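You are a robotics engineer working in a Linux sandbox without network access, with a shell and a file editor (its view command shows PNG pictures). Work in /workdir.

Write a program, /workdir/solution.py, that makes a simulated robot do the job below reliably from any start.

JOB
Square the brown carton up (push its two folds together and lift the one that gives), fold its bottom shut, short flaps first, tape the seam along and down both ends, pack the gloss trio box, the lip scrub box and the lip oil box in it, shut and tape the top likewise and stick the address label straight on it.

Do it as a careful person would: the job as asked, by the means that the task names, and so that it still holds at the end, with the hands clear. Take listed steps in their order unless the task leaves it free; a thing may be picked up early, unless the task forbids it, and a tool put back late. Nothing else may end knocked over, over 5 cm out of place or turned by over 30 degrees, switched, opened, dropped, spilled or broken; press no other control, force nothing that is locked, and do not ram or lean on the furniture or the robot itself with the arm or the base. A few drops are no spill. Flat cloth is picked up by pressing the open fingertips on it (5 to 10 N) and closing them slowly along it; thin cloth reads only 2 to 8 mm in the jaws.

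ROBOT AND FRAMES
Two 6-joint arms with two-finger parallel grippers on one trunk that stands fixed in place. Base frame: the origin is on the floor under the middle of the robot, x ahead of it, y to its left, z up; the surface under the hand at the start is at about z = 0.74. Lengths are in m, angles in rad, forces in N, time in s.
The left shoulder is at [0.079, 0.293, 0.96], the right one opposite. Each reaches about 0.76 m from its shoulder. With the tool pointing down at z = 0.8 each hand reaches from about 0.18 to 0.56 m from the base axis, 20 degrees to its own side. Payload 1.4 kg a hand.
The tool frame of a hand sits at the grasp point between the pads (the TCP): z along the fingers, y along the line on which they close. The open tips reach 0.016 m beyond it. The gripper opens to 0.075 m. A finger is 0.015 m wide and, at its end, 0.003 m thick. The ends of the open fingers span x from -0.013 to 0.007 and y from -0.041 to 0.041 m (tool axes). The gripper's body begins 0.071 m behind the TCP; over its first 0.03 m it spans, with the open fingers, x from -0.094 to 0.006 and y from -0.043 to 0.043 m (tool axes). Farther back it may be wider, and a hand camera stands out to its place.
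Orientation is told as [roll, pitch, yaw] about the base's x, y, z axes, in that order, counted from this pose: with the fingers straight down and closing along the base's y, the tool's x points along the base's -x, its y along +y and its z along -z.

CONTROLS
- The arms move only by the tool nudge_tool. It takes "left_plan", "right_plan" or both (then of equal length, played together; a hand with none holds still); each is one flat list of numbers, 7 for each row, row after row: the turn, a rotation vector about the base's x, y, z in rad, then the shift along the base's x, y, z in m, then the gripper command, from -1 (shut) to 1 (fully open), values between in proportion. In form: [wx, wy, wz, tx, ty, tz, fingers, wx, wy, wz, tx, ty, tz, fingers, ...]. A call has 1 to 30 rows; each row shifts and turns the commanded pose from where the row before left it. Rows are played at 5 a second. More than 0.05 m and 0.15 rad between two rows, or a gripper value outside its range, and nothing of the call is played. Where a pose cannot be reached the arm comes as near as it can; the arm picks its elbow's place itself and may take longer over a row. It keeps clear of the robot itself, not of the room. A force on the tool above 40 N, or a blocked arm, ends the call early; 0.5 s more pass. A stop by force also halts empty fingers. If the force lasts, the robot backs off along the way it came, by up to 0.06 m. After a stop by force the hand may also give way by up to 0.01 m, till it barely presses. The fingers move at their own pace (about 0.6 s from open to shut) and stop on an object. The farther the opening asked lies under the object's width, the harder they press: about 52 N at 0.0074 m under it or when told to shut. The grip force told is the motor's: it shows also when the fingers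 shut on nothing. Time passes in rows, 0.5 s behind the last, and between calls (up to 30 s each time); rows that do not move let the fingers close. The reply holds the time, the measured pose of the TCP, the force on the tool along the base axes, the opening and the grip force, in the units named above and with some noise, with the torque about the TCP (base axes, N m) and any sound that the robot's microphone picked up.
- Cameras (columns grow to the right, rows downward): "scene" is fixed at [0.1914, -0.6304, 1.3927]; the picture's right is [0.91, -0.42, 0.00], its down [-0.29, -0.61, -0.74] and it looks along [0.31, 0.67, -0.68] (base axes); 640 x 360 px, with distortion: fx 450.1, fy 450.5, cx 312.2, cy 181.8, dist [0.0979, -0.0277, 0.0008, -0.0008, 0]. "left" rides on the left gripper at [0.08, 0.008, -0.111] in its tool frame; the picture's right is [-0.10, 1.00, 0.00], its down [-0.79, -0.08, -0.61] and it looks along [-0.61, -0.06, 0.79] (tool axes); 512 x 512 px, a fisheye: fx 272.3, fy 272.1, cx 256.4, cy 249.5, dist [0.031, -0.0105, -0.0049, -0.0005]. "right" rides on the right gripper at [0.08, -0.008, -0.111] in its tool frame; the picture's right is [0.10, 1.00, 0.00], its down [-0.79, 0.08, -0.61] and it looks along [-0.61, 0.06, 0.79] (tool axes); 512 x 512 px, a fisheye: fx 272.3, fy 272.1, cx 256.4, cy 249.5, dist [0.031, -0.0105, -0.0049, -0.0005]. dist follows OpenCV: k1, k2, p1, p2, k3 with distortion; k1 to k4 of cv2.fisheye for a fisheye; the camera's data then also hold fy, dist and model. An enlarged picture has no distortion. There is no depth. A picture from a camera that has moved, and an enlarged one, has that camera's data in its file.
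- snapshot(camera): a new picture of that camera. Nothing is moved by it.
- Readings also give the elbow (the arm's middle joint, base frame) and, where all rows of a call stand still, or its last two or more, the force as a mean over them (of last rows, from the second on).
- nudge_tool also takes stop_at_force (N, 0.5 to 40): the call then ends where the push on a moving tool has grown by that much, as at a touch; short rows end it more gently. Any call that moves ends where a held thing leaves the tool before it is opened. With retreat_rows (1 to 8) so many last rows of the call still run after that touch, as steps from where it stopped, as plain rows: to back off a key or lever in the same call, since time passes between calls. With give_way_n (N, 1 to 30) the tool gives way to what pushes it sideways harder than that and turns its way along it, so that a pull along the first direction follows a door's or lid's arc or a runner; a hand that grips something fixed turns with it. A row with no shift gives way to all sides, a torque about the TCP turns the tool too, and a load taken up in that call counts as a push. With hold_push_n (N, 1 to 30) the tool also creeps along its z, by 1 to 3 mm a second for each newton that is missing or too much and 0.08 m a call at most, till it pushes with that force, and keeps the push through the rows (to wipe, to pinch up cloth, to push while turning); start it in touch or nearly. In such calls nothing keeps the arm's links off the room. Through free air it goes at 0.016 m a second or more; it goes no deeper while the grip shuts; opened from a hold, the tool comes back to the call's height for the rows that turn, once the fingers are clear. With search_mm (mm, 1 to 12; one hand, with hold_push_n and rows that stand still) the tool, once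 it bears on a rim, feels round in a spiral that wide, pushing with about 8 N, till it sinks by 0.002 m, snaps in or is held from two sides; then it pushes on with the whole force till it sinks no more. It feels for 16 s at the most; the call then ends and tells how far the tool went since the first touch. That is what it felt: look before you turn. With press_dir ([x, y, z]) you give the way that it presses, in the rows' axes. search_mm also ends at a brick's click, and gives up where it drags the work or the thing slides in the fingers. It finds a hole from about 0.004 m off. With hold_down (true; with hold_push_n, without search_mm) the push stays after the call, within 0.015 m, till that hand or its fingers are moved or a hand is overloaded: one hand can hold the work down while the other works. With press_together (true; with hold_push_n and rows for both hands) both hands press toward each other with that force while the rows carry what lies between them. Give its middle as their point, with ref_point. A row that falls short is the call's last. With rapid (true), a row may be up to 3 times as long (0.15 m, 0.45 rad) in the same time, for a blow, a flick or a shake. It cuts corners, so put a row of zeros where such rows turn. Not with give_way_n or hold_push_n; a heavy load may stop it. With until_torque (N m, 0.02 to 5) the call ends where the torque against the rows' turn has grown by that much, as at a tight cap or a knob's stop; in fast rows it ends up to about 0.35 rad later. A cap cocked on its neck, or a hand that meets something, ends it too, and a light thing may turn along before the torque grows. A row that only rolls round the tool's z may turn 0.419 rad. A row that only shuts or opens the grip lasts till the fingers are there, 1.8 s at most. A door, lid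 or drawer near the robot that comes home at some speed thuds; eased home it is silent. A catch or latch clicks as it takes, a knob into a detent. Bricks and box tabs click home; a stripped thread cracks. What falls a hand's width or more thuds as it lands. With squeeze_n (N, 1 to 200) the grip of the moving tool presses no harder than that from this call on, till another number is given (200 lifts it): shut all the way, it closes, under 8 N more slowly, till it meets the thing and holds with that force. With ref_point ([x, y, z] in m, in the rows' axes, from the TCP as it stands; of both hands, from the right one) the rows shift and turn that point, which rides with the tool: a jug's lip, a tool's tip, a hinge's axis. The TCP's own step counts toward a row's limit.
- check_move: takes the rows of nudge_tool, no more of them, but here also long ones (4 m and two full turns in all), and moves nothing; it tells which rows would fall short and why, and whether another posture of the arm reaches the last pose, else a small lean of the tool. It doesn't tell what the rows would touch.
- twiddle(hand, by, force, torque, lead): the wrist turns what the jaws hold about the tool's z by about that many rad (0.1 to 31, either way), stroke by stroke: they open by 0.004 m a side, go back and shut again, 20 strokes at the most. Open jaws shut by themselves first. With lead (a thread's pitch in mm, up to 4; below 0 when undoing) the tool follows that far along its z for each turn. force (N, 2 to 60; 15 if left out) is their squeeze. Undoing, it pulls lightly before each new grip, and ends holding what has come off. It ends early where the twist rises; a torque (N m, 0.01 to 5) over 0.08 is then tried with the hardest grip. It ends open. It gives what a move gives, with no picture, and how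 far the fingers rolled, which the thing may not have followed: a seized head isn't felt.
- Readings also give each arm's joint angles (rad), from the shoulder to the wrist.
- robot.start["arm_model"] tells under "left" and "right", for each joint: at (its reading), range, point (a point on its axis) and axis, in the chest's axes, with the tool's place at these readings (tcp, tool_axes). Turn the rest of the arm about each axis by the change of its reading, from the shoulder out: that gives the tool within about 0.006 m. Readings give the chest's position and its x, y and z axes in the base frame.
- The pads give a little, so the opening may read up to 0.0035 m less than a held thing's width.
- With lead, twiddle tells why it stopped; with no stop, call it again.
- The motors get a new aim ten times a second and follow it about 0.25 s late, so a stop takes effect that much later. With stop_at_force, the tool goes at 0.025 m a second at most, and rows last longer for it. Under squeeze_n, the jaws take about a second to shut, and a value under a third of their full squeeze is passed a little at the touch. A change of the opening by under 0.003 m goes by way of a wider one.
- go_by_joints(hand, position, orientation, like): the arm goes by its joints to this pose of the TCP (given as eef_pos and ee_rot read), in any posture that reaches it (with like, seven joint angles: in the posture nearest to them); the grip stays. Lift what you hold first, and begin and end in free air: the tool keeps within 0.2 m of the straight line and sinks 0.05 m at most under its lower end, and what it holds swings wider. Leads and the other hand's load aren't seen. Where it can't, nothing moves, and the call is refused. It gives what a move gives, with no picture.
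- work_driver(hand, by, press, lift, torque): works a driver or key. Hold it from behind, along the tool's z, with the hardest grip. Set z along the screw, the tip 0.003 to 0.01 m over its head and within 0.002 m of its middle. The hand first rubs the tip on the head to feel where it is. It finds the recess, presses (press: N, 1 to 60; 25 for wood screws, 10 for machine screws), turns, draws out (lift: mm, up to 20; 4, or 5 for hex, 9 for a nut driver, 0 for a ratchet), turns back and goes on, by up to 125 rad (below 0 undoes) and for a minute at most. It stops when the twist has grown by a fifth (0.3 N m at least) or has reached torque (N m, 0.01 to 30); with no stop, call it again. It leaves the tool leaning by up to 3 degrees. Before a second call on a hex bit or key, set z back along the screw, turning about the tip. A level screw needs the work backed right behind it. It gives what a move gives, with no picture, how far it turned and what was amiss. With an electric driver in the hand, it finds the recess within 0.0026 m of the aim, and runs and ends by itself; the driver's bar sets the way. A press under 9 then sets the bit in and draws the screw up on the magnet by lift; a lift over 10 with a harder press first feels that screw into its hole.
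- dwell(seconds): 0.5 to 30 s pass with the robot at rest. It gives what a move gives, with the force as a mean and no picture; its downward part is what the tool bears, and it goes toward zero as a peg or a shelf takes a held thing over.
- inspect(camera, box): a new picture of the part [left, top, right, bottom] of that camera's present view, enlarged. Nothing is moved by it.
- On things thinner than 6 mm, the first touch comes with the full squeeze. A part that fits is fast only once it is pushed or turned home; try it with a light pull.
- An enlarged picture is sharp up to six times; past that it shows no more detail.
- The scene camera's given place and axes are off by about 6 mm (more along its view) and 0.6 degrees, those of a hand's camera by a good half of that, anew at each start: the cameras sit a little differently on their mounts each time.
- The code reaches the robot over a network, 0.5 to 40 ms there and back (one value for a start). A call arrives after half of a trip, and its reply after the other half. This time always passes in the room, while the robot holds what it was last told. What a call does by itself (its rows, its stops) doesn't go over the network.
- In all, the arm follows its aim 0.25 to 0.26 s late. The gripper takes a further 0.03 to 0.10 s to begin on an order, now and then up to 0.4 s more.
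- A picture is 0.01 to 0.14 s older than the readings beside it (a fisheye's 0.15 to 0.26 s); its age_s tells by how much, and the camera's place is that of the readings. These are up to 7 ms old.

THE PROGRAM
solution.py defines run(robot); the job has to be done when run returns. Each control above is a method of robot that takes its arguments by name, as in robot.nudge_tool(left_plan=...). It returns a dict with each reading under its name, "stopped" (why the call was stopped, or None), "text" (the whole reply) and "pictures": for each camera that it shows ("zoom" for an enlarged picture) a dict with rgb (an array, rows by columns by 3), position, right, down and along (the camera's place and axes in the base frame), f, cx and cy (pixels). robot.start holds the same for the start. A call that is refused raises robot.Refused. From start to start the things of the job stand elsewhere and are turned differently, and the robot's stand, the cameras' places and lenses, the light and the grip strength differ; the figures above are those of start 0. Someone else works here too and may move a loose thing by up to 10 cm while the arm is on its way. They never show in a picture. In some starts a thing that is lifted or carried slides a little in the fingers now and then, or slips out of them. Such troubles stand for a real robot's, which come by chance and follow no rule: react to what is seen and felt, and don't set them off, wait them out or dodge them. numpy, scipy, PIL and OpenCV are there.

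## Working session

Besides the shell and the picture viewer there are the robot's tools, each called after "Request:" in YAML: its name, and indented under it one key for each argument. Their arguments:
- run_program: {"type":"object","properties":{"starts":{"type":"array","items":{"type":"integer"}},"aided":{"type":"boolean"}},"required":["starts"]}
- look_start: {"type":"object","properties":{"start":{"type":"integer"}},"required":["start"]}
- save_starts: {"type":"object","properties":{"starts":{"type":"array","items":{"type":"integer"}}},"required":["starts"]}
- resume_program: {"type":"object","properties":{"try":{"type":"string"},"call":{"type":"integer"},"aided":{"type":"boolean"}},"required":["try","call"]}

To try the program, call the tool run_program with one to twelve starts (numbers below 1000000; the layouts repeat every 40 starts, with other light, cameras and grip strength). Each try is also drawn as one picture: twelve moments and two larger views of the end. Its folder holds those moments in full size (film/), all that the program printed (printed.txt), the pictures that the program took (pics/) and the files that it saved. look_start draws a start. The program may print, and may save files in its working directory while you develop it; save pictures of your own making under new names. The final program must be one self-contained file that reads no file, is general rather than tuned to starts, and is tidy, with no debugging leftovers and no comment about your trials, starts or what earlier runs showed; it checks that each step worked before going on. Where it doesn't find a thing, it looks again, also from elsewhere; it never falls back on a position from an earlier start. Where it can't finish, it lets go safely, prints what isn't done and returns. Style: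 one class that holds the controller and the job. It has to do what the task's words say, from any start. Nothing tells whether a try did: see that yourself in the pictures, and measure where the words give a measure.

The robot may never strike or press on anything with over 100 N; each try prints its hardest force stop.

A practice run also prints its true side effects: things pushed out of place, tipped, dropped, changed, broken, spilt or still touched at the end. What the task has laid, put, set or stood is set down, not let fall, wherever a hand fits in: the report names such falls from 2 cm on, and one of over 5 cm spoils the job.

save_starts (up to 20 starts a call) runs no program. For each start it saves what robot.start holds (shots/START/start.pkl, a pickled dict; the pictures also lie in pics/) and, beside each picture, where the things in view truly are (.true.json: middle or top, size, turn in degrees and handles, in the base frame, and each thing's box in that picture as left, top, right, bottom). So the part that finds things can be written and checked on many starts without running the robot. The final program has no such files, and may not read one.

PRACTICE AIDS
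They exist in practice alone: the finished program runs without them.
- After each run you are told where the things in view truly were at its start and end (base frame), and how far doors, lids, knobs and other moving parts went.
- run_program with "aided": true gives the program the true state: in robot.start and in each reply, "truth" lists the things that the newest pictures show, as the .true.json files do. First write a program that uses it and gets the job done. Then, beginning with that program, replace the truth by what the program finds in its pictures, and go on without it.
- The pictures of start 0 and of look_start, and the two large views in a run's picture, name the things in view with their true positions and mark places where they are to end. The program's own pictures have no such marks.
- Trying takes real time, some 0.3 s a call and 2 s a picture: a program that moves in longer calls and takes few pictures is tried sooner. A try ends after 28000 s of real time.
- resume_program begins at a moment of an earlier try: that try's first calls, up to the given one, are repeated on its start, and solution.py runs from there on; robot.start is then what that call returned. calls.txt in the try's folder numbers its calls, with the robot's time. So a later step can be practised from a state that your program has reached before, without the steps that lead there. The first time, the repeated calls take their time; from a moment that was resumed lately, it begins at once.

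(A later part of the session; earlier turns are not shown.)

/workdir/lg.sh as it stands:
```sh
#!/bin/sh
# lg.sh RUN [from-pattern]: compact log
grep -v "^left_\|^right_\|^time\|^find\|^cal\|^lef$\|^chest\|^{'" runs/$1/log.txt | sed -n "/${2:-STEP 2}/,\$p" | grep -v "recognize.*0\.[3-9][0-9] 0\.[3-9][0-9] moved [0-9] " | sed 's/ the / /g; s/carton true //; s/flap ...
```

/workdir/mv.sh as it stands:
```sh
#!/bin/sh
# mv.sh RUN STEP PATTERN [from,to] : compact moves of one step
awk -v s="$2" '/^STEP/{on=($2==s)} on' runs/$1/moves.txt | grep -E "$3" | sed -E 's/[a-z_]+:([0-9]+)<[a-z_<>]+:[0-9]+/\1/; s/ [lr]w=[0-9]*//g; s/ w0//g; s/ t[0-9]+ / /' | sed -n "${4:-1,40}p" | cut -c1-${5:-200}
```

```bash
cd /workdir && ls runs/061_start361/film runs/061_start375/film runs/061_start364/film | head -50; cat mont.py | head -20; sed -n 1,224p src/bb_things.py | grep -n -i -A12 "def gun_grasps\|^HANDLE\|^GUN_\|^ROLL"
```

```text
runs/061_start361/film:
00_0s.png
01_26s.png
02_57s.png
03_97s.png
04_156s.png
05_202s.png
06_257s.png
07_323s.png
08_405s.png
09_570s.png
10_714s.png
11_872s.png

runs/061_start364/film:
00_0s.png
01_36s.png
02_63s.png
03_104s.png
04_180s.png
05_229s.png
06_322s.png
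07_422s.png
08_585s.png
09_810s.png
10_899s.png
11_1021s.png

runs/061_start375/film:
00_0s.png
01_38s.png
02_76s.png
03_122s.png
04_210s.png
05_299s.png
06_537s.png
07_742s.png
08_973s.png
09_1138s.png
10_1331s.png
11_1523s.png
import sys, cv2, numpy as np
def mont(files,out,cols=3,h=None,label=True):
    ims=[cv2.imread(f) if isinstance(f,str) else f for f in files]
    if h: ims=[cv2.resize(i,(int(i.shape[1]*h/i.shape[0]),h),interpolation=cv2.INTER_AREA) for i in ims]
    H=max(i.shape[0] for i in ims); W=max(i.shape[1] for i in ims)
    rows=(len(ims)+cols-1)//cols
    o=np.zeros((rows*H,cols*W,3),np.uint8)
    for k,i in enumerate(ims):
        i=i.copy()
        if label and isinstance(files[k],str): cv2.putText(i,files[k].split('/')[-1][:-4],(4,16),0,0.5,(0,255,0),1)
        o[k//cols*H:k//cols*H+i.shape[0],k%cols*W:k%cols*W+i.shape[1]]=i
    cv2.imwrite(out,o)
if __name__=='__main__':
    mont(sys.argv[4:],sys.argv[1],int(sys.argv[2]),int(sys.argv[3]) or None)
45:ROLLER, ROLL, GUN_WEIGHT = vec(.141, -.05, 0), vec(.036, .009, 0), 4.5
46:HANDLE = block((-.0915, -.017, 0), (.0615, .0105, .017))
47:GUN_EDGES = joined([circle(ROLL + EZ * .024, .052, 40), circle(ROLL + EZ * .0243, .036, 32),
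48-                    circle(ROLL + EZ * .028, .0134, 12), circle(ROLLER + EZ * .025, .012, 12), edges_of([HANDLE], .009)])
49:GUN_BALLS = np.array([[x, -.017, 0, .019] for x in (-.14, -.11, -.08, -.05)]
50-                     + [[*(ROLL + heading(a) * .026), .032] for a in range(0, 360, 60)]
51-                     + [[x, y, z, .012] for x, y in ((.141, -.05), (.118, -.034), (.1, -.02)) for z in (-.018, .018)])
52-LABEL = block((0, -.026, .0375), (.038, .057, .0002))
53-FEEDER = block((0, .004, 0), (.06, .055, .037))
54-BOXES = ('gloss trio box', 'lip scrub box', 'lip oil box')
55-THINGS = {
56-    'flat carton': Thing(vec(.19, .13, .007), ['card'], [Mark('card', (0, 0, 0), (.19, .13))], range(-88, 90, 4), flat_shape),
57-    'gloss trio box': plain_box('pink', .0525, .025, .013),
58-    'lip oil box': plain_box('yellow', .0475, .016, .016),
59-    'lip scrub box': plain_box('green', .026, .026, .02),
60-    'lip scrub top': plain_box('green', .026, .026, .0002),
61-    'tape gun': Thing(vec(.154, .063, .029), ['red', 'tape', 'black'],
--
193:def gun_grasps(side):
194-    """The ways to take the gun's handle: with the hand's camera toward the nose (-1) or away from it (1)."""
195-    return [Way(vec(-.045, -.017, -.004), frame_zy(mix(-EZ, EX, lean), EY * side), .6)
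196-            for lean in ((15, 20, 10) if side < 0 else (0, 10, 20, 30, -10, 40))]
197-
198-
199-# Balls that cover the flat carton, and these with the room that squaring it up takes.
200-FLAT_BALLS = np.array([[x, y, 0, .06] for x in np.linspace(-.15, .15, 5) for y in (-.09, 0, .09)])
201-SQUARING_BALLS = np.vstack([FLAT_BALLS, [[-.225, y, 0, .07] for y in (-.085, .085)], [[-.28, .045, .04, .07], [.2, 0, 0, .07]]])
202-ACROSS, ASLANT = -90, -32
203-# Where a kind of work is best done: a place or that of other work, the carton's yaw, balls that cover the room that it takes,
204-# the least distance from the table's edge, and the greatest from the left arm's root.
205-Work = namedtuple('Work', 'wish yaw balls margin reach')
```

```bash
cd /workdir && python3 mont.py v/m.png 2 360 runs/061_start361/film/11_872s.png runs/061_start375/film/11_1523s.png runs/061_start364/film/10_899s.png runs/061_start364/film/11_1021s.png; grep -i -A3 "tape gun" runs/061_start361/printed.txt | head; ./mv.sh 061_start364 6 "." 1,200 170 | grep -v "roller aim" | sed -n 66,84p
```

```text
Trying to tape the bottom: the tape gun meets something on its way down.
Not done: tape the bottom; turn the carton over; pack the gloss trio box; pack the lip scrub box; pack the lip oil box; fold the top's short flaps; fold the top's long flaps; tape the top; put the tape gun back; stick the label on
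363 1920 r:309,92,1091 lag2,2,4 F0,-2,4 off22/2 w22 q68,-4,120,-13,109,-39 l:521,39,933 lag-2,-3,6 F11,-2,13 off27/4 q-20,63,24,74,117,-18 bbf=90 bw=92 rbf=93 fbf=90 lbf=
364 1920 r:285,106,1082 lag-3,5,4 F0,-2,4 off21/2 w22 q74,-2,121,-16,117,-42 l:521,39,933 lag-2,-3,6 F11,-2,13 off27/4 q-20,63,24,74,117,-18 bbf=90 bw=92 rbf=93 fbf=90 lb
365 1920 r:279,109,1076 lag-3,6,1 F1,-3,2 off15/3 w22 q76,-1,122,-20,120,-45 l:521,39,933 lag-2,-3,6 F11,-2,14 off27/4 q-20,63,25,74,117,-17 bbf=90 bw=92 rbf=93 fbf=90 lb
366 1920 r:278,110,1076 lag-8,8,1 F0,-9,-2 off27/5 w22 q76,0,122,-20,121,-45 l:521,39,933 lag-2,-3,6 F10,-1,12 off27/4 q-20,63,25,74,117,-17 bbf=90 bw=92 rbf=93 fbf=90 lb
367 1920 r:272,113,1075 lag-7,8,2 F1,-9,-1 off33/7 w22 q78,1,121,-20,123,-45 l:521,39,933 lag-2,-3,6 F11,-2,12 off27/4 q-20,63,25,74,117,-17 bbf=90 bw=92 rbf=93 fbf=90 lb
368 1920 r:268,116,1075 lag-8,9,2 F2,-12,-3 off41/9 w22 q79,1,120,-19,123,-45 l:521,40,933 lag-3,-4,6 F12,-1,13 off27/4 q-20,64,23,75,117,-17 bbf=90 bw=92 rbf=93 fbf=90 l
369 1920 r:259,121,1075 lag-4,7,2 F0,-12,-3 off45/10 w22 q80,1,120,-18,124,-44 l:521,41,933 lag-3,-5,6 F10,-2,12 off27/4 q-19,63,25,74,117,-18 bbf=90 bw=92 rbf=93 fbf=90 
370 1920 r:243,132,1068 lag7,-2,9 F0,-11,-3 off40/9 w22 q82,2,119,-18,124,-40 l:523,43,933 lag-4,-7,6 F11,-2,11 off27/4 q-19,63,25,74,117,-17 bbf=90 bw=92 rbf=93 fbf=90 l
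371 1920 r:246,132,1062 lag-10,7,-10 F-3,-5,-1 off8/5 w22 q83,4,121,-24,128,-45 l:522,43,933 lag-4,-8,7 F14,-3,13 off39/8 q-19,63,25,74,117,-17 bbf=90 bw=92 rbf=93 fbf=90
372 1920 r:249,132,1060 lag0,0,-20 F-9,-2,2 off15/6 w22 q82,4,124,-29,126,-48 l:524,43,933 lag-5,-8,7 F12,-3,13 off40/8 q-19,63,25,74,118,-18 bbf=90 bw=92 rbf=93 fbf=90 l
373 1920 r:252,135,1017 lag-2,-4,13 F-2,1,-3 off14/4 w22 q80,8,127,-32,121,-46 l:522,41,933 lag-3,-5,7 F13,-1,16 off39/8 q-19,64,25,74,119,-18 bbf=90 bw=92 rbf=93 fbf=90 
374 1920 r:249,130,1004 lag0,1,14 F-1,0,-1 off19/6 w22 q81,8,128,-31,122,-45 l:522,40,933 lag-3,-4,7 F14,-1,14 off39/8 q-19,63,25,74,119,-18 bbf=90 bw=92 rbf=93 fbf=90 lb
375 1920 r:272,117,1024 lag1,-1,8 F-1,1,-8 off48/7 w22 q76,3,127,-27,116,-37 l:522,40,933 lag-3,-4,6 F12,-1,14 off35/7 q-19,63,25,74,119,-18 bbf=90 bw=92 rbf=93 fbf=90 lb
376 1920 r:291,106,1041 lag2,-1,4 F-2,0,-7 off54/8 w22 q70,-1,126,-21,109,-30 l:522,40,933 lag-3,-4,6 F13,-1,13 off36/7 q-19,63,25,74,119,-18 bbf=90 bw=92 rbf=93 fbf=90 l
379 2126 l:528,36,951 lag-6,4,-17 F-2,0,-1 off18/3 w12 q-19,63,22,74,121,-18 bbf=90 rbf=93 bw=92 fbf=90 lbf=94
380 2126 r:287,105,1032 lag-2,-1,-5 F-1,1,-3 off36/6 w22 q70,-1,126,-19,108,-29 bbf=90 rbf=93 bw=92 fbf=90 lbf=94
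381 2128 r:272,85,1078 lag-5,-3,-2 F2,-1,-7 off46/6 w22 q72,-9,123,-8,110,-29 bbf=90 rbf=93 bw=92 fbf=90 lbf=94
392 1406 r:453,-514,831 lag-5,-1,-9 F0,0,-2 off14/5 w22 q-40,46,79,57,76,88 bbf=90 bw=92 rbf=93 lbf=94 fbf=90
393 1394 r:448,-514,786 lag0,0,-3 F1,-1,-2 off9/5 w22 q-40,49,86,47,76,88 bbf=90 bw=92 rbf=93 lbf=94 fbf=90
```

View /workdir/v/m.png

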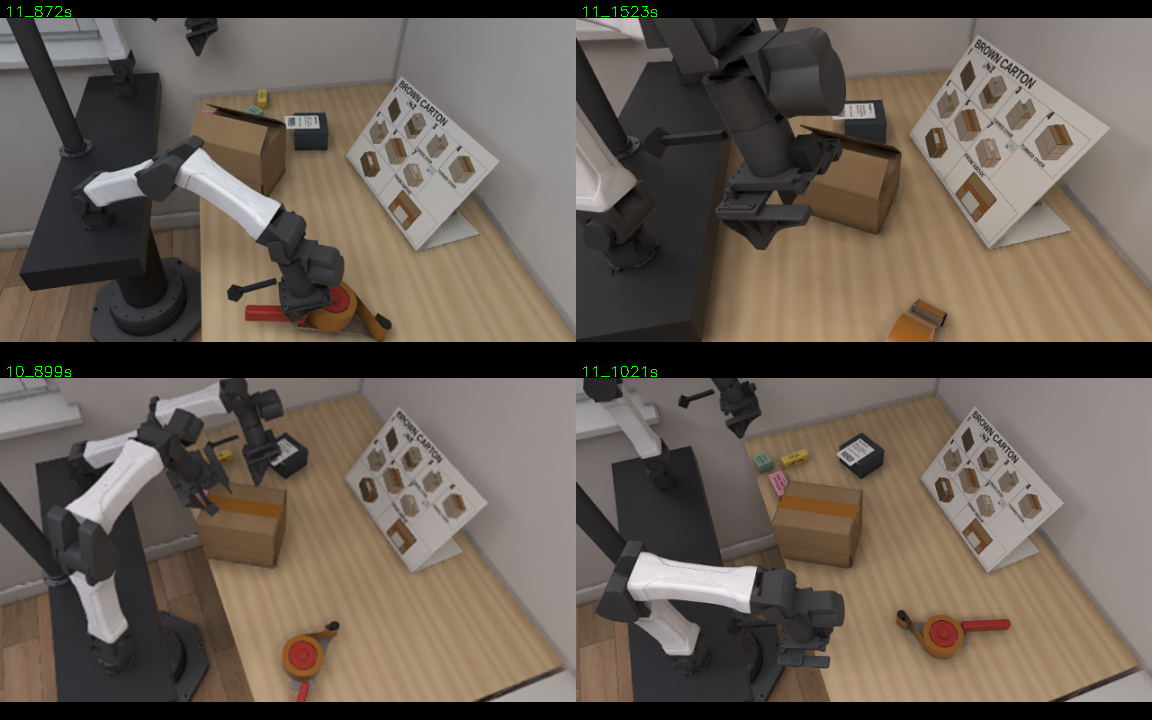

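```bash
cd /workdir && grep -A1 "^STOP" runs/061_start375/log.txt | cut -c1-420; grep -A1 "^STOP" runs/061_start364/log.txt | cut -c1-420 | sed -n 4,12p; grep -n "LIMITS\|STIFFNESS\|FRICTION" src/a_base.py; grep -n -B1 -A22 "^def inverse" src/a_base.py; sed -n 1,30p src/d_see.py
```

```text
STOP tape:1981<logged:2317 1503.0 stopped in row 30 (right hand): the arm was blocked; the commanded pose is now the measured one
{'right': ['-50,24,111,38,75,86', '-41,12,107,28,75,65', '-33,1,102,18,75,43', '-25,-11,97,8,75,21', '-17,-11,98,0,69,2', '-9,0,104,-6,56,-15', '-2,11,110,-11,43,-32', '0,14,111,-13,40,-36']} {'left': '-4,-5,101,69,90,0', 'right': '-20,-16,95,7,76,11'}
--
STOP put:1406<withdraw:2132 1514.1 stopped in row 30 (right hand): the held thing left the tool; the commanded pose is now the measured one
{'right': ['-22,-12,96,11,76,16', '-31,0,101,20,76,40', '-41,11,106,29,75,63', '-50,23,111,38,75,86', '-52,26,113,41,75,92']} {'left': '-5,-5,102,69,90,0', 'right': '-50,23,111,44,75,93'}
STOP lay_tape:1963<tape:1985 824.2 stopped in row 2 (left hand): the arm was blocked (hand on something outside); the commanded pose is now the measured one
{'right': ['73,0,126,-22,113,-32', '80,4,125,-25,120,-36']} {'left': '-19,64,23,74,119,-18', 'right': '70,-1,126,-19,108,-28'}
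--
STOP rest:1021<withdraw:2133 837.8 None
{'left': ['-17,56,33,74,116,-16', '-10,21,72,71,101,-7', '-6,-4,100,70,90,-1']} {'left': '-18,62,24,76,116,-16', 'right': '72,-9,123,-8,110,-29'}
--
STOP bare_seam:1311<bare_seam:2309 894.5 None
{'left': ['-19,4,97,58,123,-27', '-24,-1,116,59,143,-13', '-38,-3,134,28,92,14', '-51,-5,153,-3,42,42', '-69,16,133,-11,21,48', '-74,24,124,-11,18,48']} {'left': '-18,61,24,76,116,-16', 'right': '44,13,75,67,96,-54'}
--
118:LIMITS = np.array([[-140, 140], [-88, 118], [14, 175], [-88, 88], [2, 178], [-118, 118]]) * DEG
119:STIFFNESS = vec(80, 80, 80, 10, 10, 10)
120:FRICTION = vec(.42, 1.05, 1, 1.15, .9, .78) * DEG
176:    return q, np.minimum(q - LIMITS[:, 0], LIMITS[:, 1] - q).min(-1) - np.maximum(stretch - 1, 0)
159-
160:def inverse(arm, p, R):
161-    """Joint angles for a pose, and their least distance from a limit (below 0: out of reach)."""
162-    x, y, z = np.moveaxis(arm.R.T @ R, -1, 0)
163-    knuckle = (p - arm.root) @ arm.R - HAND * z - HAND_OFFSET * x
164-    q1 = np.arctan2(knuckle[..., 1], knuckle[..., 0])
165-    c, s = np.cos(q1)[..., None], np.sin(q1)[..., None]
166-    out, side = c * EX + s * EY, c * EY - s * EX
167-    link = np.arctan2(-z[..., 2], dot(z, out)) + np.pi / 2
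168-    r, t = dot(knuckle, out) - SHOULDER - WRIST * np.sin(link), knuckle[..., 2] - WRIST * np.cos(link)
169-    stretch = (r * r + t * t - UPPER_ARM ** 2 - FOREARM ** 2) / (2 * UPPER_ARM * FOREARM)
170-    bend = np.arccos(np.clip(stretch, -1, 1))
171-    q2 = np.arctan2(r, t) - np.arctan2(FOREARM * np.sin(bend), UPPER_ARM + FOREARM * np.cos(bend))
172-    q3 = bend + ELBOW_BEND
173-    up = np.sin(link)[..., None] * EZ - np.cos(link)[..., None] * out
174-    q = np.stack([q1, q2, q3, link - q2 - q3, np.arccos(np.clip(dot(z, side), -1, 1)),
175-                  np.arctan2(dot(y, up), -dot(x, up))], -1)
176-    return q, np.minimum(q - LIMITS[:, 0], LIMITS[:, 1] - q).min(-1) - np.maximum(stretch - 1, 0)
177-
178-
179-def jacobian(arm, q):
180-    p, _, points, axes = forward(arm, q)
181-    return np.vstack([np.cross(axes, p - points).T, axes.T])
182-


    # ------------------------------------------------------------ looking

    def view_of(self, h):
        picture, (p, R) = self.reading['pictures'][h], self.read_pose(h)
        axes = np.c_[picture['right'], picture['down'], picture['along']]
        self.mount[h] = Camera((picture['position'] - p) @ R, R.T @ axes,
                               [picture[k] for k in ('f', 'fy', 'cx', 'cy')] + list(picture['dist']))
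        view = View(h, inverse(ARMS[h], p, R)[0], self.mount[h], np.log(picture['rgb'].astype(np.float32) + 8))
        camera, blind = self.camera(view), blind_spots(view.mount, opening(self.width(h)), view.image.shape[:2])
        centres, radii = self.balls(OTHER[h])
        sizes = 1.2 * camera.lens[0] * (radii + .012) / length(centres - camera.p)
        for pixel, size in zip(project(camera, centres), sizes):
            cv2.circle(blind, pixel.astype(int), int(size), 1, -1)
        view.image[blind > 0] = np.nan
        return view

    def snap(self, h):
        self.wait(.5)
        self.reading = {**self.reading, **self.robot.snapshot(camera=h)}
        return self.view_of(h)

    def camera(self, view):
        return camera_of(view, self.error[view.hand])

    def perch(self, h, azimuth, pitch, z=1.01):
        """A waypoint high over the near part of the table; the azimuth counts outward."""
        out = heading(azimuth if h == 'left' else -azimuth)
        return Way(at_height(ARMS[h].root + out * .26, z), frame_zx(mix(-EZ, out, pitch), -out), 1)
```

```bash
cd /workdir && sed -n 376,386p runs/061_start364/calls.txt | cut -c1-400; grep -h "blocked" runs/06[01]*/log.txt runs/05[6-9]*/log.txt | grep "^STOP" | sed -E 's/[0-9]+\.[0-9]//; s/; commanded.*//' | sort | uniq -c | sort -rn | head -20; grep -h "^SHORT" runs/06[01]*/log.txt | awk '{print $3, $4}' | sed -E 's/<.* / /' | sort | uniq -c | sort -rn | head -20
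```

```text
376 823.4 s nudge_tool
377 824.2 s nudge_tool
378 825.4 s nudge_tool
379 826.7 s nudge_tool
380 828.3 s nudge_tool
381 830.4 s nudge_tool
382 831.6 s nudge_tool
383 832.5 s nudge_tool
384 833.2 s nudge_tool
385 834.2 s nudge_tool
386 834.9 s nudge_tool
      2 STOP tape:1981<logged:2317  stopped in row 30 (right hand): the arm was blocked; the commanded pose is now the measured one
      1 STOP square:1546<stand_up:1602  stopped in row 8 (left hand): the arm was blocked; the commanded pose is now the measured one
      1 STOP roll_on:1849<roll_on:2202  stopped in row 5 (right hand): the arm was blocked; the commanded pose is now the measured one
      1 STOP lay_tape:1963<tape:1985  stopped in row 2 (left hand): the arm was blocked (hand on something outside); the commanded pose is now the measured one
     18 withdraw:2133 left
     13 see_carton:2282 left
      9 bare_seam:2309 left
      8 meet:983 right
      8 arrive:987 right
      7 lead_carton:1616 right
      5 turn_over:1692 right
      3 spread_long_flaps:1783 right
      2 work:2152 left
      2 stow:2026 left
      2 place_carton:1635 left
      1 work:2155 left
```

```bash
cd /workdir && for s in 362 365 367 368 370 371 372 374 376; do echo "=== $s"; ./lg.sh 061_start$s "STEP 1" 150 | grep "TROUBLE\|packed\|seam\|label\|END\|SHORT"; done; grep -l "^SHORT" runs/06[01]*/log.txt
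```

```text
=== 362
TROUBLE T a hand has slipped off its fold ['square:1521', 'open_tube:1574']
  #66 seam ###########################################################
SHORT 503 stow:2026<pack:2037<logged:2317 left row 1 (row 1: arm can't take that pose from this posture; short by 0.0 m and 0.052 rad)
  #81 packed 0,0,0 trio 10,-16,-33 1 scrub -257,-36,-33 -8 oil -355,-34,-37 12
  #86 packed 5,4,0 trio 10,-16,-33 1 scrub 6,-30,0 2 oil -354,-23,-38 11
  #89 packed -3,4,0 trio 10,-16,-33 1 scrub -1,-30,0 1 oil -354,-19,-38 11
  #94 packed False trio 9,-19,-33 4 scrub -3,-36,0 3 oil 8,36,-30 3
TROUBLE T lip oil box is not seen in carton ['<lambda>:2115', 'pack:2041']
  #97 packed 0,0,0 trio 9,-19,-33 4 scrub -3,-36,0 3 oil 8,36,-30 3
  #100 packed 0,0,0 trio 9,-19,-33 4 scrub -3,-36,0 3 oil 8,36,-30 3
  #113 seam ###########################################################
END call 827 t1868
=== 365
  #58 seam ###########################################################
  #71 packed 0,0,0 trio 3,-21,-33 0 scrub -264,-44,-33 -6 oil -365,-35,-37 12
  #76 packed 0,3,0 trio 4,-21,-33 0 scrub 1,-30,0 1 oil -366,-32,-37 12
  #81 packed False trio 4,-21,-33 0 scrub 1,-31,0 1 oil 8,41,-30 -1
TROUBLE T lip oil box is not seen in carton ['<lambda>:2115', 'pack:2041']
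  #84 packed 0,0,0 trio 4,-21,-33 0 scrub 1,-32,0 1 oil 8,41,-30 -1
  #87 packed 0,0,0 trio 4,-21,-33 0 scrub 1,-32,0 1 oil 8,41,-30 -1
  #102 seam ###########################################################
END call 759 t1733
=== 367
TROUBLE T tape gun has slipped out of jaws ['tape:1980', 'take_gun:1866', 'pick:1375', 'check_hold:1387']
TROUBLE T a move was stopped (stopped in row 2 (right hand): held thing left tool; commanded pose is now measured one) ['tape:1986', 'put:1406', 'go:9
  #68 seam ###########################################################
TROUBLE T a move was stopped (stopped in row 10 (left hand): held thing left tool; commanded pose is now measured one) ['<lambda>:2115', 'pack:2036', 
  #93 packed 0,0,0 trio 4,-19,-33 -1 scrub -318,-102,-34 4 oil -307,49,-37 -0
  #98 packed 1,3,0 trio 4,-20,-33 -1 scrub 5,-31,0 0 oil -310,45,-37 1
  #103 packed 0,0,0 trio 5,-20,-33 -1 scrub 5,-32,0 1 oil 6,38,-30 1
  #118 seam ###########################################################
  #123 recognize label 0.64 0.84 moved 10 err ? at 434,-16 -32 check_label:2098
END call 862 t2026
=== 368
  #52 seam ###########################################################
  #67 packed 0,0,0 trio 5,-22,-33 0 scrub -272,-12,-33 -8 oil -159,-103,-37 -1
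  #72 packed 7,5,0 trio 5,-23,-33 -0 scrub 6,-30,0 1 oil -159,-99,-37 -1
  #75 packed -2,5,0 trio 4,-22,-33 -0 scrub -2,-29,0 3 oil -159,-93,-37 -1
  #82 packed 0,0,0 trio 4,-23,-33 0 scrub -2,-32,0 3 oil 4,40,-30 0
  #97 seam ###########################################################
  #100 recognize label 0.18 0.17 moved None err ? at 432,-85 -32 check_label:2098
  #101 recognize label 0.15 0.20 moved None err ? at 432,-85 -32 check_label:2098
  #102 recognize label 0.20 0.07 moved None err ? at 432,-85 -32 check_label:2098
TROUBLE T label is not seen on carton ['label:2093', 'check_label:2102']
END call 771 t1764
=== 370
TROUBLE T a move was stopped (stopped in row 1 (right hand): force on tool passed its limit at 40 N (the readings are from after stop); commanded pose
  #64 seam ###########################################################
  #77 packed 0,0,0 trio 5,-20,-33 -2 scrub -381,193,-34 35 oil -372,-5,-38 12
  #84 packed -2,-6,0 trio 5,-20,-33 -2 scrub -3,-38,0 -1 oil -372,-5,-37 12
  #89 packed 0,0,0 trio 5,-20,-33 -1 scrub -2,-38,0 -0 oil -2,36,-30 1
  #102 seam ###########################################################
END call 771 t1729
=== 371
TROUBLE T a move was stopped (stopped in row 8 (right hand): force on tool passed its limit at 40 N (the readings are from after stop); commanded pose
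  #61 seam ###########################################################
SHORT 425 spread_long_flaps:1783<turn_over:1692<logged:2317 right row 1 (row 1: arm would meet other arm; short by 0.012 m and 0.07 rad)
SHORT 426 spread_long_flaps:1783<turn_over:1692<logged:2317 right row 1 (row 1: arm would meet other arm; short by 0.018 m and 0.105 rad)
SHORT 427 spread_long_flaps:1783<turn_over:1692<logged:2317 right row 1 (row 1: arm would meet other arm; short by 0.017 m and 0.105 rad)
SHORT 428 meet:983<spread_long_flaps:1783<turn_over:1692 right row 1 (row 1: arm would meet other arm; short by 0.018 m and 0.087 rad)
SHORT 429 meet:983<spread_long_flaps:1783<turn_over:1692 right row 1 (row 1: arm would meet other arm; short by 0.017 m and 0.105 rad)
SHORT 430 meet:983<spread_long_flaps:1783<turn_over:1692 right row 1 (row 1: arm would meet other arm; short by 0.014 m and 0.087 rad)
SHORT 431 meet:983<spread_long_flaps:1783<turn_over:1692 right row 1 (row 1: arm would meet other arm; short by 0.016 m and 0.105 rad)
SHORT 432 meet:983<spread_long_flaps:1783<turn_over:1692 right row 1 (row 1: arm would meet other arm; short by 0.013 m and 0.087 rad)
SHORT 433 meet:983<spread_long_flaps:1783<turn_over:1692 right row 1 (row 1: arm would meet other arm; short by 0.015 m and 0.105 rad)
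SHORT 434 meet:983<spread_long_flaps:1783<turn_over:1692 right row 1 (row 1: arm would meet other arm; short by 0.027 m and 0.14 rad)
SHORT 435 meet:983<spread_long_flaps:1783<turn_over:1692 right row 1 (row 1: arm would meet other arm; short by 0.015 m and 0.105 rad)
SHORT 436 turn_over:1692<logged:2317<work:2152 right row 1 (row 1: arm would meet other arm; short by 0.017 m and 0.087 rad)
SHORT 437 turn_over:1692<logged:2317<work:2152 right row 1 (row 1: arm would meet other arm; short by 0.011 m and 0.035 rad)
SHORT 438 turn_over:1692<logged:2317<work:2152 right row 1 (row 1: arm would meet other arm; short by 0.025 m and 0.035 rad)
SHORT 439 turn_over:1692<logged:2317<work:2152 right row 1 (row 1: arm would meet other arm; short by 0.025 m and 0.017 rad)
SHORT 440 turn_over:1692<logged:2317<work:2152 right row 1 (row 1: arm would meet other arm; short by 0.026 m and 0.017 rad)
  #74 packed 0,0,0 trio 12,-15,-33 -2 scrub -253,6,-34 31 oil -223,-91,-37 25
  #79 packed 0,5,0 trio 12,-15,-33 -2 scrub 2,-28,0 3 oil -223,-90,-37 26
  #84 packed 0,0,0 trio 12,-20,-33 -0 scrub 2,-36,0 4 oil 2,37,-30 -0
TROUBLE T a move was stopped (stopped in row 30 (right hand): arm was blocked; commanded pose is now measured one) ['tape:1981', 'go:968', 'play:2291'
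  #101 seam ###################################################.#######
END call 788 t1823
=== 372
  #54 seam ...########################################################
TROUBLE T tape gun is held up ['tape:1985', 'lay_tape:1951', 'roll_on:2297', 'roll_on:1924']
  #61 seam ...########################################################
TROUBLE T tape gun is held up ['tape:1985', 'lay_tape:1951', 'roll_on:2297', 'roll_on:1924']
  #68 seam ..#########################################################
SHORT 573 stow:2026<pack:2037<logged:2317 left row 1 (row 1: arm can't take that pose from this posture; short by 0.0 m and 0.07 rad)
  #84 packed 0,0,0 trio 14,-17,-33 -0 scrub -333,46,-32 -41 oil -328,201,-36 -31
  #89 packed 0,4,0 trio 16,-17,-33 -0 scrub 2,-30,0 -0 oil -328,201,-37 -31
  #94 packed 0,0,0 trio 16,-19,-33 -0 scrub 2,-31,0 1 oil 2,35,-30 -0
  #111 seam ###########################################################
END call 882 t1977
=== 374
TROUBLE T a hand has slipped off its fold ['square:1521', 'open_tube:1574']
TROUBLE T a hand has slipped off its fold ['square:1521', 'open_tube:1574']
  #66 seam ###########################################################
  #79 packed 0,0,0 trio 6,-21,-33 -1 scrub -253,94,-33 12 oil -230,-25,-37 -41
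  #84 packed -3,6,0 trio 6,-21,-33 -1 scrub 0,-29,0 3 oil -230,-19,-37 -41
  #89 packed 0,0,0 trio 6,-22,-33 1 scrub 0,-34,0 5 oil 7,39,-30 1
  #102 seam ###########################################################
END call 773 t1766
=== 376
  #54 seam ...########################################################
TROUBLE T tape gun is held up ['tape:1985', 'lay_tape:1951', 'roll_on:2297', 'roll_on:1924']
  #61 seam ...########################################################
TROUBLE T tape gun is held up ['tape:1985', 'lay_tape:1951', 'roll_on:2297', 'roll_on:1924']
  #68 seam ..#########################################################
  #84 packed 0,0,0 trio 9,-17,-33 -0 scrub -288,-55,-34 7 oil -328,271,-38 23
  #89 packed 4,4,0 trio 9,-17,-33 -0 scrub 6,-30,0 1 oil -329,272,-38 23
  #92 packed 2,3,0 trio 9,-17,-33 -0 scrub 2,-28,0 1 oil -333,270,-37 24
  #99 packed 0,0,0 trio 9,-18,-33 -0 scrub 3,-31,0 1 oil 8,39,-30 -0
  #116 seam ###########################################################
  #121 recognize label 0.73 0.85 moved 10 err ? at 471,-9 -32 check_label:2098
END call 921 t2076
runs/060_start321/log.txt
runs/060_start332/log.txt
runs/060_start339/log.txt
runs/061_start362/log.txt
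runs/061_start364/log.txt
runs/061_start371/log.txt
runs/061_start372/log.txt
```

```bash
cd /workdir && sed -n 30,347p src/d_see.py
```

```text
        return Way(at_height(ARMS[h].root + out * .26, z), frame_zx(mix(-EZ, out, pitch), -out), 1)

    def rest(self, h):
        self.go(h, self.perch(h, -5 if h == 'left' else 25, 15))

    def glance(self, h, azimuth, pitch):
        self.go(h, self.perch(h, azimuth, pitch))
        return self.snap(h)

    def view_ways(self, h, centre, leans, distances, ease=.7):
        """Waypoints within easy reach from which the camera looks at the centre."""
        draws = self.rng.uniform((0, 0, leans[0], distances[0]), (360, 360, leans[1], distances[1]), (2500, 4))
        ways = [gaze_at(centre, mix(-EZ, heading(a), lean), distance, heading(b)) for a, b, lean, distance in draws]
        score = self.rate(h, [[way] for way in ways], room=.045)
        ways = [way for way, x in zip(ways, score) if x > min(ease, score.max() - .1)]
        if score.max() < .3:
            raise Trouble(f'the {h} camera cannot be brought near enough')
        return ways, np.array([inverse(self.arm[h], way.p, way.R)[0] for way in ways])

    def look(self, h, points, leans=(0, 60), ignore=(), side=EZ, ease=.7):
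        """A picture, rather from that side, in which as many of the points as may be are in clear sight."""
        centre = points.mean(0)
        ways, q = self.view_ways(h, centre, leans, length(points - centre).max() + vec(.13, .33), ease)
        blind = cv2.dilate(blind_spots(self.mount[h], 1, (512, 512)), np.ones((25, 25)))
        cameras = [carried(self.mount[h], way.p, way.R) for way in ways]
        pixels = np.array([project(camera, points) for camera in cameras])
        columns, rows = np.moveaxis(np.clip(pixels, 10, 501).astype(int), -1, 0)
        lost = (blind[rows, columns] > 0) | (np.abs(pixels - 256) > 246).any(-1)
        solids = [box for name, box in self.room.items() if not name.startswith(('table', *ignore))]
        lost |= np.array([hidden(camera.p, points, solids) for camera in cameras])
        rays = np.array([camera.p - centre for camera in cameras])
        cost = lost.mean(1) + .12 * np.abs(q - self.target[h].q).max(1) + .7 * length(rays) - .3 * unit(rays) @ side
        self.go(h, ways[cost.argmin()])
        return self.snap(h)

    def tints_at(self, view, points, solids=()):
        camera = self.camera(view)
        found = tints(colours(cv2.blur(view.image, (3, 3)), project(camera, points))) - self.wood[view.hand]
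        found[hidden(camera.p, points, solids)] = np.nan
        return found

    def chart(self, views, colour, points):
        """How like the colour each point is, from -.5 to .5; 0 where it is not seen."""
        total, weights = 0, .03 if colour == 'wood' else 1e-4
        for view in views:
            like = likeness(self.tints_at(view, points, [self.room['trunk']]), colour) - .5
            weight = np.isfinite(like) * unit(self.camera(view).p - points)[..., 2] ** 4
            total, weights = total + np.nan_to_num(like) * weight, weights + weight
        return (total / weights).astype(np.float32)

    def seek(self, name, views, guess, within, turns=None):
        """Where the thing's colours are best seen round the guess, and how well."""
        thing = THINGS[name]
        cell = .0035 + .015 * min(thing.half[:2])
        points = square_grid(int((within + thing.half.max()) / cell), cell) + guess.c
        allowed = length(points - guess.c) < within
        charts = [self.chart(views, mark.colour, points + EZ * mark.middle[2]) for mark in thing.marks]
        if name == 'table':
            charts = [np.maximum(charts[0], -.1)]
        else:
            allowed &= self.on_table(points, 0)
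        yaws = yaw_of(guess.R[:, 0]) + vec(*(thing.turns if turns is None else turns))
        score, index, yaw = best_match(charts, cell, thing.marks, yaws, allowed)
        return Box(points.reshape(-1, 3)[index], yawed(yaw), thing.half), score

    def fit(self, views, names, model, spreads, reach, wobble=WOBBLE):
        images = [(view.image, cut_out(view.image, self.wood[view.hand], names) if names else view.image) for view in views]
        return fit_edges(images, [self.camera(view) for view in views], model, spreads, reach, self.rng, wobble)

    def fit_thing(self, name, box, views, spread, reach, wobble=WOBBLE):
        """The thing's box, shifted and turned so that its edges lie on those in the pictures, and the fit."""
        def box_at(x):
            return Box(box.c + vec(x[0], x[1], 0), yawed(x[2]) @ box.R, box.half)

        def model(x, eye):
            edges, solids = THINGS[name].shape((eye - box.c) @ box.R)
            c, R, _ = box_at(x)
            return placed(edges, c, R), [moved(solid, c, R) for solid in solids]

        fit = self.fit(views, THINGS[name].colours, model, vec(1, 1, .7 / box.half[0] / DEG) * spread, reach, wobble)
        return box_at(fit.x), fit

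    def gauge(self, h, centre, count):
        """Pictures of the centre from postures that differ as much as they can."""
        ways, q = self.view_ways(h, centre, (0, 52), (.25, .4))
        J = np.array([np.c_[jacobian(self.arm[h], x), np.eye(6)[:, :2] * .5] for x in q]) * vec(10, 10, 10, 3, 3, 3)[:, None]
        known, chosen, views = np.eye(8), [], []
        for _ in range(count):
            gains = known + np.swapaxes(J, 1, 2) @ J
            chosen.append(np.argmax(np.linalg.slogdet(gains)[1] - 9 * np.isin(range(len(q)), chosen)))
            known = gains[chosen[-1]]
        for i in sorted(chosen, key=lambda i: q[i, 5]):
            self.go(h, ways[i])
            views.append(self.snap(h))
        self.rest(h)
        return views

    def calibrate(self, views, anew):
        """Finds the errors of the arms and their cameras from pictures of the flat carton."""
        start, sights = self.room['flat carton'], []
        if anew:
            guess = start._replace(R=self.table_top.R @ yawed(-90))
            boxes = [self.seek('flat carton', [view], guess, .13)[0] for view in views]
            start = min(boxes, key=lambda box: np.median([apart(box, other) for other in boxes]))
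        for view in views:
            box = self.seek('flat carton', [view], start, .1, range(-16, 17, 4))[0] if anew else start
            fit = self.fit_thing('flat carton', box, [view], 1e-6, 40 if anew else 20, WOBBLE * (12 if anew else 2.5))[1]
            if np.nanmean(fit.support) > .2 and np.isfinite(fit.support).mean() > .45:
                doubt = np.linalg.inv(fit.information[3:, 3:] + np.eye(6) * 1e3) + np.diag(WOBBLE * .7) ** 2
                camera = carried(fit.cameras[0], -box.c @ box.R, box.R.T)
                sights.append((view, camera, np.linalg.cholesky(np.linalg.inv(doubt))))
        if not sights:
            raise Trouble('the flat carton is not seen')

        def unpack(x):
            box = Box(start.c + vec(x[0], x[1], 0) * .1, yawed(x[2] * 20) @ start.R, start.half)
            return box, dict(zip(HANDS, x[3:].reshape(2, -1) * ERROR_SPREADS))

        def misses(x):
            (box, error), rows = unpack(x), []
            for view, camera, weights in sights:
                seen, due = carried(camera, box.c, box.R), camera_of(view, error[view.hand])
                rows.append(np.r_[(due.p - seen.p) @ seen.R, turn_of(seen.R.T @ due.R)] @ weights)
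            return np.array(rows)

        x = np.zeros(3 + 2 * len(ERROR_SPREADS))
        J = np.stack([(misses(step) - misses(x)) * 100 for step in np.eye(len(x)) * .01], -1)
        for _ in range(15):
            miss = misses(x)
            trust = 1 / (1 + (length(miss) / max(5, 1.5 * np.median(length(miss)))) ** 2)
            weighted = (J * trust[:, None, None]).reshape(-1, len(x))
            x -= np.linalg.solve(weighted.T @ weighted + np.eye(len(x)), weighted.T @ (miss * trust[:, None]).ravel() + x)
        if min(sum(sight[0].hand == h and off < 9 for sight, off in zip(sights, length(miss))) for h in HANDS) < 5:
            raise Trouble('the flat carton is not seen well enough to gauge the arms')
        self.room['flat carton'], self.error = unpack(x)
        for h in HANDS:
            self.arm[h] = arm_of(h, self.error[h])
            self.stay(h, 1)
        return length(miss)

    def on_table(self, points, margin):
        table = self.table_top
        return (np.abs((points - table.c) @ table.R)[..., :2] < table.half[:2] - margin).all(-1)

    def chart_room(self, views):
        """Finds the table, with the walls and the clutter beside it, and the leaflet."""
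        self.table_top = c, R, half = self.seek('table', views, block((.55, -.15, TABLE), (0, 0, 0)), .3)[0]
        self.room['side wall'] = moved(block((.3, half[1] + .2, 0), (1, .2, 1)), c, R)
        self.room['rear wall'] = moved(block((half[0] + .2, 0, 0), (.2, 1, 1)), c, R)
        self.room['clutter'] = moved(block((0, -half[1] - .3, 0), (.4, .24, .12)), c, R)
        c, R, _ = self.seek('leaflet', views, Box(c + R[:, 0] * .14, R @ yawed(-90), half), .16)[0]
        self.room['leaflet'] = moved(block((0, .02, .16), (.23, .025, .17)), c, R @ turn(-34 * DEG * EX))

    def gauge_wood(self, views):
        """The tint of the table's wood in each camera: it is brighter than most of what lies before the robot."""
        for h in HANDS:
            found = np.vstack([self.tints_at(view, square_grid(30, .01) * (.7, 1.2, 0) + (.45, -.12, TABLE)).reshape(-1, 3)
                               for view in views if view.hand == h])
            found = found[np.isfinite(found[:, 0])]
            low, high = np.percentile(found[:, 0], (55, 90))
            self.wood[h] = self.wood[h] + np.median(found[(found[:, 0] > low) & (found[:, 0] < high)], 0)

    def overview(self, glances):
        self.rest('right')
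        views = []
        for h in HANDS:
            views += [self.glance(h, *aim) for aim in glances[h]]
            self.rest(h)
        return views

    def find(self, name, views):
        """Seeks a thing all over the table, in further pictures if need be."""
        R = self.room[name].R if name in self.room else self.table_top.R @ yawed(-90)
        guess = Box(self.table_top.c + EZ * THINGS[name].half[2], R, THINGS[name].half)
        for glances in (None, FURTHER_GLANCES):
            views += self.overview(glances) if glances else []
            box, score = self.seek(name, views, guess, .7)
            if score > (.2 if name in ('label feeder', 'flat carton') else .3):
                self.room[name] = box
                return
        raise Trouble(f'the {name} is not found')

    def recognize(self, name, views):
        """Takes the thing's place from pictures that show it from near by; tells whether it was where it was thought."""
        before = self.room[name]
        box, score = self.seek(name, views, before, .13)
        box, fit = self.fit_thing(name, box, views, *((.004, 14) if name in BOXES else (.008, 24)))
        if score < .24 or np.nanmean(fit.support) < .15:
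            return None
        self.room[name] = box
        return apart(before, box)

    def locate(self, name, *hands):
        """Looks at a thing from near by, again if it has been moved, and all over the table if it is gone."""
        for _ in range(4):
            moved_by = self.recognize(name, [self.look(h, corners(self.room[name]), ignore=[name]) for h in hands])
            if moved_by is None:
                self.find(name, self.overview(GLANCES))
            elif moved_by < .045:
                return self.room[name]
        raise Trouble(f'the {name} is not seen clearly')

    def see_gun_in_hand(self):
        """Corrects the grasp by what the gun has slid and turned in the jaws."""
        view, (name, _, grasp, _, _), (p, R) = self.snap('right'), self.held['right'], self.pose('right')[:2]

        def grasp_at(x):
            return grasp._replace(p=grasp.p + vec(x[0], 0, x[1]), R=turn(EY * x[2] * DEG) @ grasp.R)

        def model(x, eye):
            axes = R @ grasp_at(x).R.T
            return placed(GUN_EDGES, p - axes @ grasp_at(x).p, axes), []

        fit = self.fit([view], [], model, vec(.005, .004, 1.5), 40, WOBBLE / 3)
        self.hold('right', name, self.held['right'].origin, grasp_at(fit.x))

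    def set_carton(self, carton):
        self.carton = carton
        self.room.pop('flat carton', None)
        self.room.update(panels(carton))

    def fit_carton(self, guess, views, skew, flaps):
        """How well a carton near the guess fits the pictures, that carton and the cameras; skew and flaps are spreads."""
        def carton_at(x):
            return settled(Carton(guess.c + vec(x[0], x[1], 0), yawed(x[2]) @ guess.R, guess.skew + x[3],
                                  guess.flaps + vec(x[4:], OPEN)))

        def model(x, eye):
            boxes = panels(carton_at(x)).values()
            return edges_of(boxes, .016), boxes

        fit = self.fit(views, [], model, np.r_[.02, .02, 8, skew, np.ones(4) * flaps], 80)
        points = model(fit.x, None)[0].points
        cells = np.vstack([np.rint(project(camera, points) / 20) + 1000 * i for i, camera in enumerate(fit.cameras)])
        support = np.full(len(cells), np.nan)
        np.fmax.at(support, np.unique(cells, axis=0, return_inverse=True)[1].ravel(), fit.support)
        return np.nanmean(support), carton_at(fit.x), fit.cameras

    @staticmethod
    def scan_flaps(carton, views, cameras):
        """The carton with each upper flap at the angle at which its rim and its sides lie best on edges in the pictures."""
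        def with_flap(i, angle):
            flaps = carton.flaps.copy()
            flaps[0, i] = angle
            return carton._replace(flaps=flaps)

        def evidence(i, angle):
            solids, total = panels(with_flap(i, angle)), float(abs(angle - carton.flaps[0, i]) < 8)
            c, R, half = solids[f"carton upper {'short' if i < 2 else 'long'} flap {i}"]
            face, side, up = (R * half).T
            edges = joined([part for p in (c + face, c - face) for part in (
                edge(p + up - side, p + up + side, gap=half[1] / 6),
                *[edge(p + end - up * .4, p + end + up, gap=.014) for end in (side, -side)])])
            for view, camera in zip(views, cameras):
                profiles, seen = edge_profiles(view.image, *trace(camera, edges), edges.kinds, 2)
                found = np.where(seen & ~hidden(camera.p, edges.points, solids.values()), profiles.max(1) - .65, np.nan)
                total += np.nansum(np.fmax(*found.reshape(2, -1)) * np.repeat((1, 1.5), (12, 8)))
            return total

        for i in (3, 2, 1, 0):
            if i > 1 or carton.flaps[0, 2:].min() < 70:
                carton = with_flap(i, max(range(-24, 104, 2), key=partial(evidence, i)))
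        return carton

    def see_carton(self, others=(), skew=2, flaps=3):
        """Takes the carton's place and angles from new pictures; it may also be in one of the other states."""
        for tries in range(4):
            states = [self.carton, *others]
            points = np.vstack([corners(box) for box in panels(self.carton).values()])
            views = [self.look(h, points, (25, 65), ['carton']) for h in HANDS]
            fits = [self.fit_carton(state, views, skew, flaps) for state in states]
            if max(fit[0] for fit in fits) < .45:
                for c, R, *angles in states * (24 * (1 + min(tries, 1)) // len(states)):
                    x, y, yaw = self.rng.normal(size=3) * (.06, .06, 12 + 20 * tries)
                    fits.append(self.fit_carton(Carton(c + vec(x, y, 0), yawed(yaw) @ R, *angles), views, skew + 3 * tries, flaps))
            support, carton, cameras = max(fits, key=lambda fit: fit[0])
            if support > .3 and carton.R[2, 2] > .5 and carton.flaps[0, 2:].min() < 80:
                scanned = self.scan_flaps(carton, views, cameras)
                if np.abs(scanned.flaps - carton.flaps).max() > 10:
                    support, carton, _ = self.fit_carton(scanned, views, 2, 3)
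            if support > .36 and self.on_table(carton.c, .03):
                self.set_carton(faced_up(carton))
            if support > .38 and length(carton.c - states[0].c) < .05 and length(turn_of(carton.R @ states[0].R.T)) < .5:
                return views
        raise Trouble('the carton is not seen clearly')

    def bare_seam(self):
        """For places 5 mm apart, along the seam and down both ends: whether they look like the card beside them."""
        (c, R, _, _), contrast = self.carton, np.nan
        along, across = np.meshgrid(np.linspace(-.145, .145, 59), (-.045, -.011, .011, .045))
        points = c + np.stack([np.clip(along, -.114, .114), across, TOP - np.maximum(np.abs(along) - .114, 0)], -1) @ R.T
        normals = np.where(np.abs(along[..., None]) > .114, np.sign(along[..., None]) * R[:, 0], EZ)
        for h, k in zip(HANDS, (-1, 1)):
            view = self.look(h, points[:, along[0] * k > .02].reshape(-1, 3), (25, 80), (), R[:, 0] * k * 4 + EZ * 2, .5)
            tint = self.tints_at(view, points, [Box(c, R, vec(.113, .083, .053))])
            tint[dot(unit(self.camera(view).p - points), normals) < .3] = np.nan
            contrast = np.fmax(contrast, length((tint[1:3] - tint[::3]) * (.3, 1, 1)).min(0))
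        return contrast < .08

    def is_taped(self):
        return np.convolve(self.bare_seam(), np.ones(3)).max() < 3

    def see_packed(self, name):
        """How far a box lies beside its place in the carton, as far as that matters; None if its colour is not seen there."""
        c, R, _, _ = self.carton
        points = c + square_grid(20, .005) * (1, .7, 0) @ R.T
        view = self.look('left', points[::8, ::8].reshape(-1, 3), (0, 25))
        like = likeness(self.tints_at(view, points, panels(self.carton).values()), THINGS[name].colours[0])
        if np.nansum(like) < 25:
            return None
        if name != 'lip scrub box':
            return np.zeros(3)
        place = stowed(self.carton, name)
        top, score = self.seek('lip scrub top', [view], place._replace(c=place.c + EZ * place.half[2]), .03, range(-15, 16, 5))
        top, fit = self.fit_thing('lip scrub top', top, [view], .004, 14, WOBBLE / 20)
        _, carton, (camera,) = self.fit_carton(self.carton, [view], 1, 3)
        middle = camera.p + camera.R @ ((top.c - fit.cameras[0].p) @ fit.cameras[0].R)
        return (middle - stowed(carton, name).c) * (1, 1, 0) * (score > .2)
```

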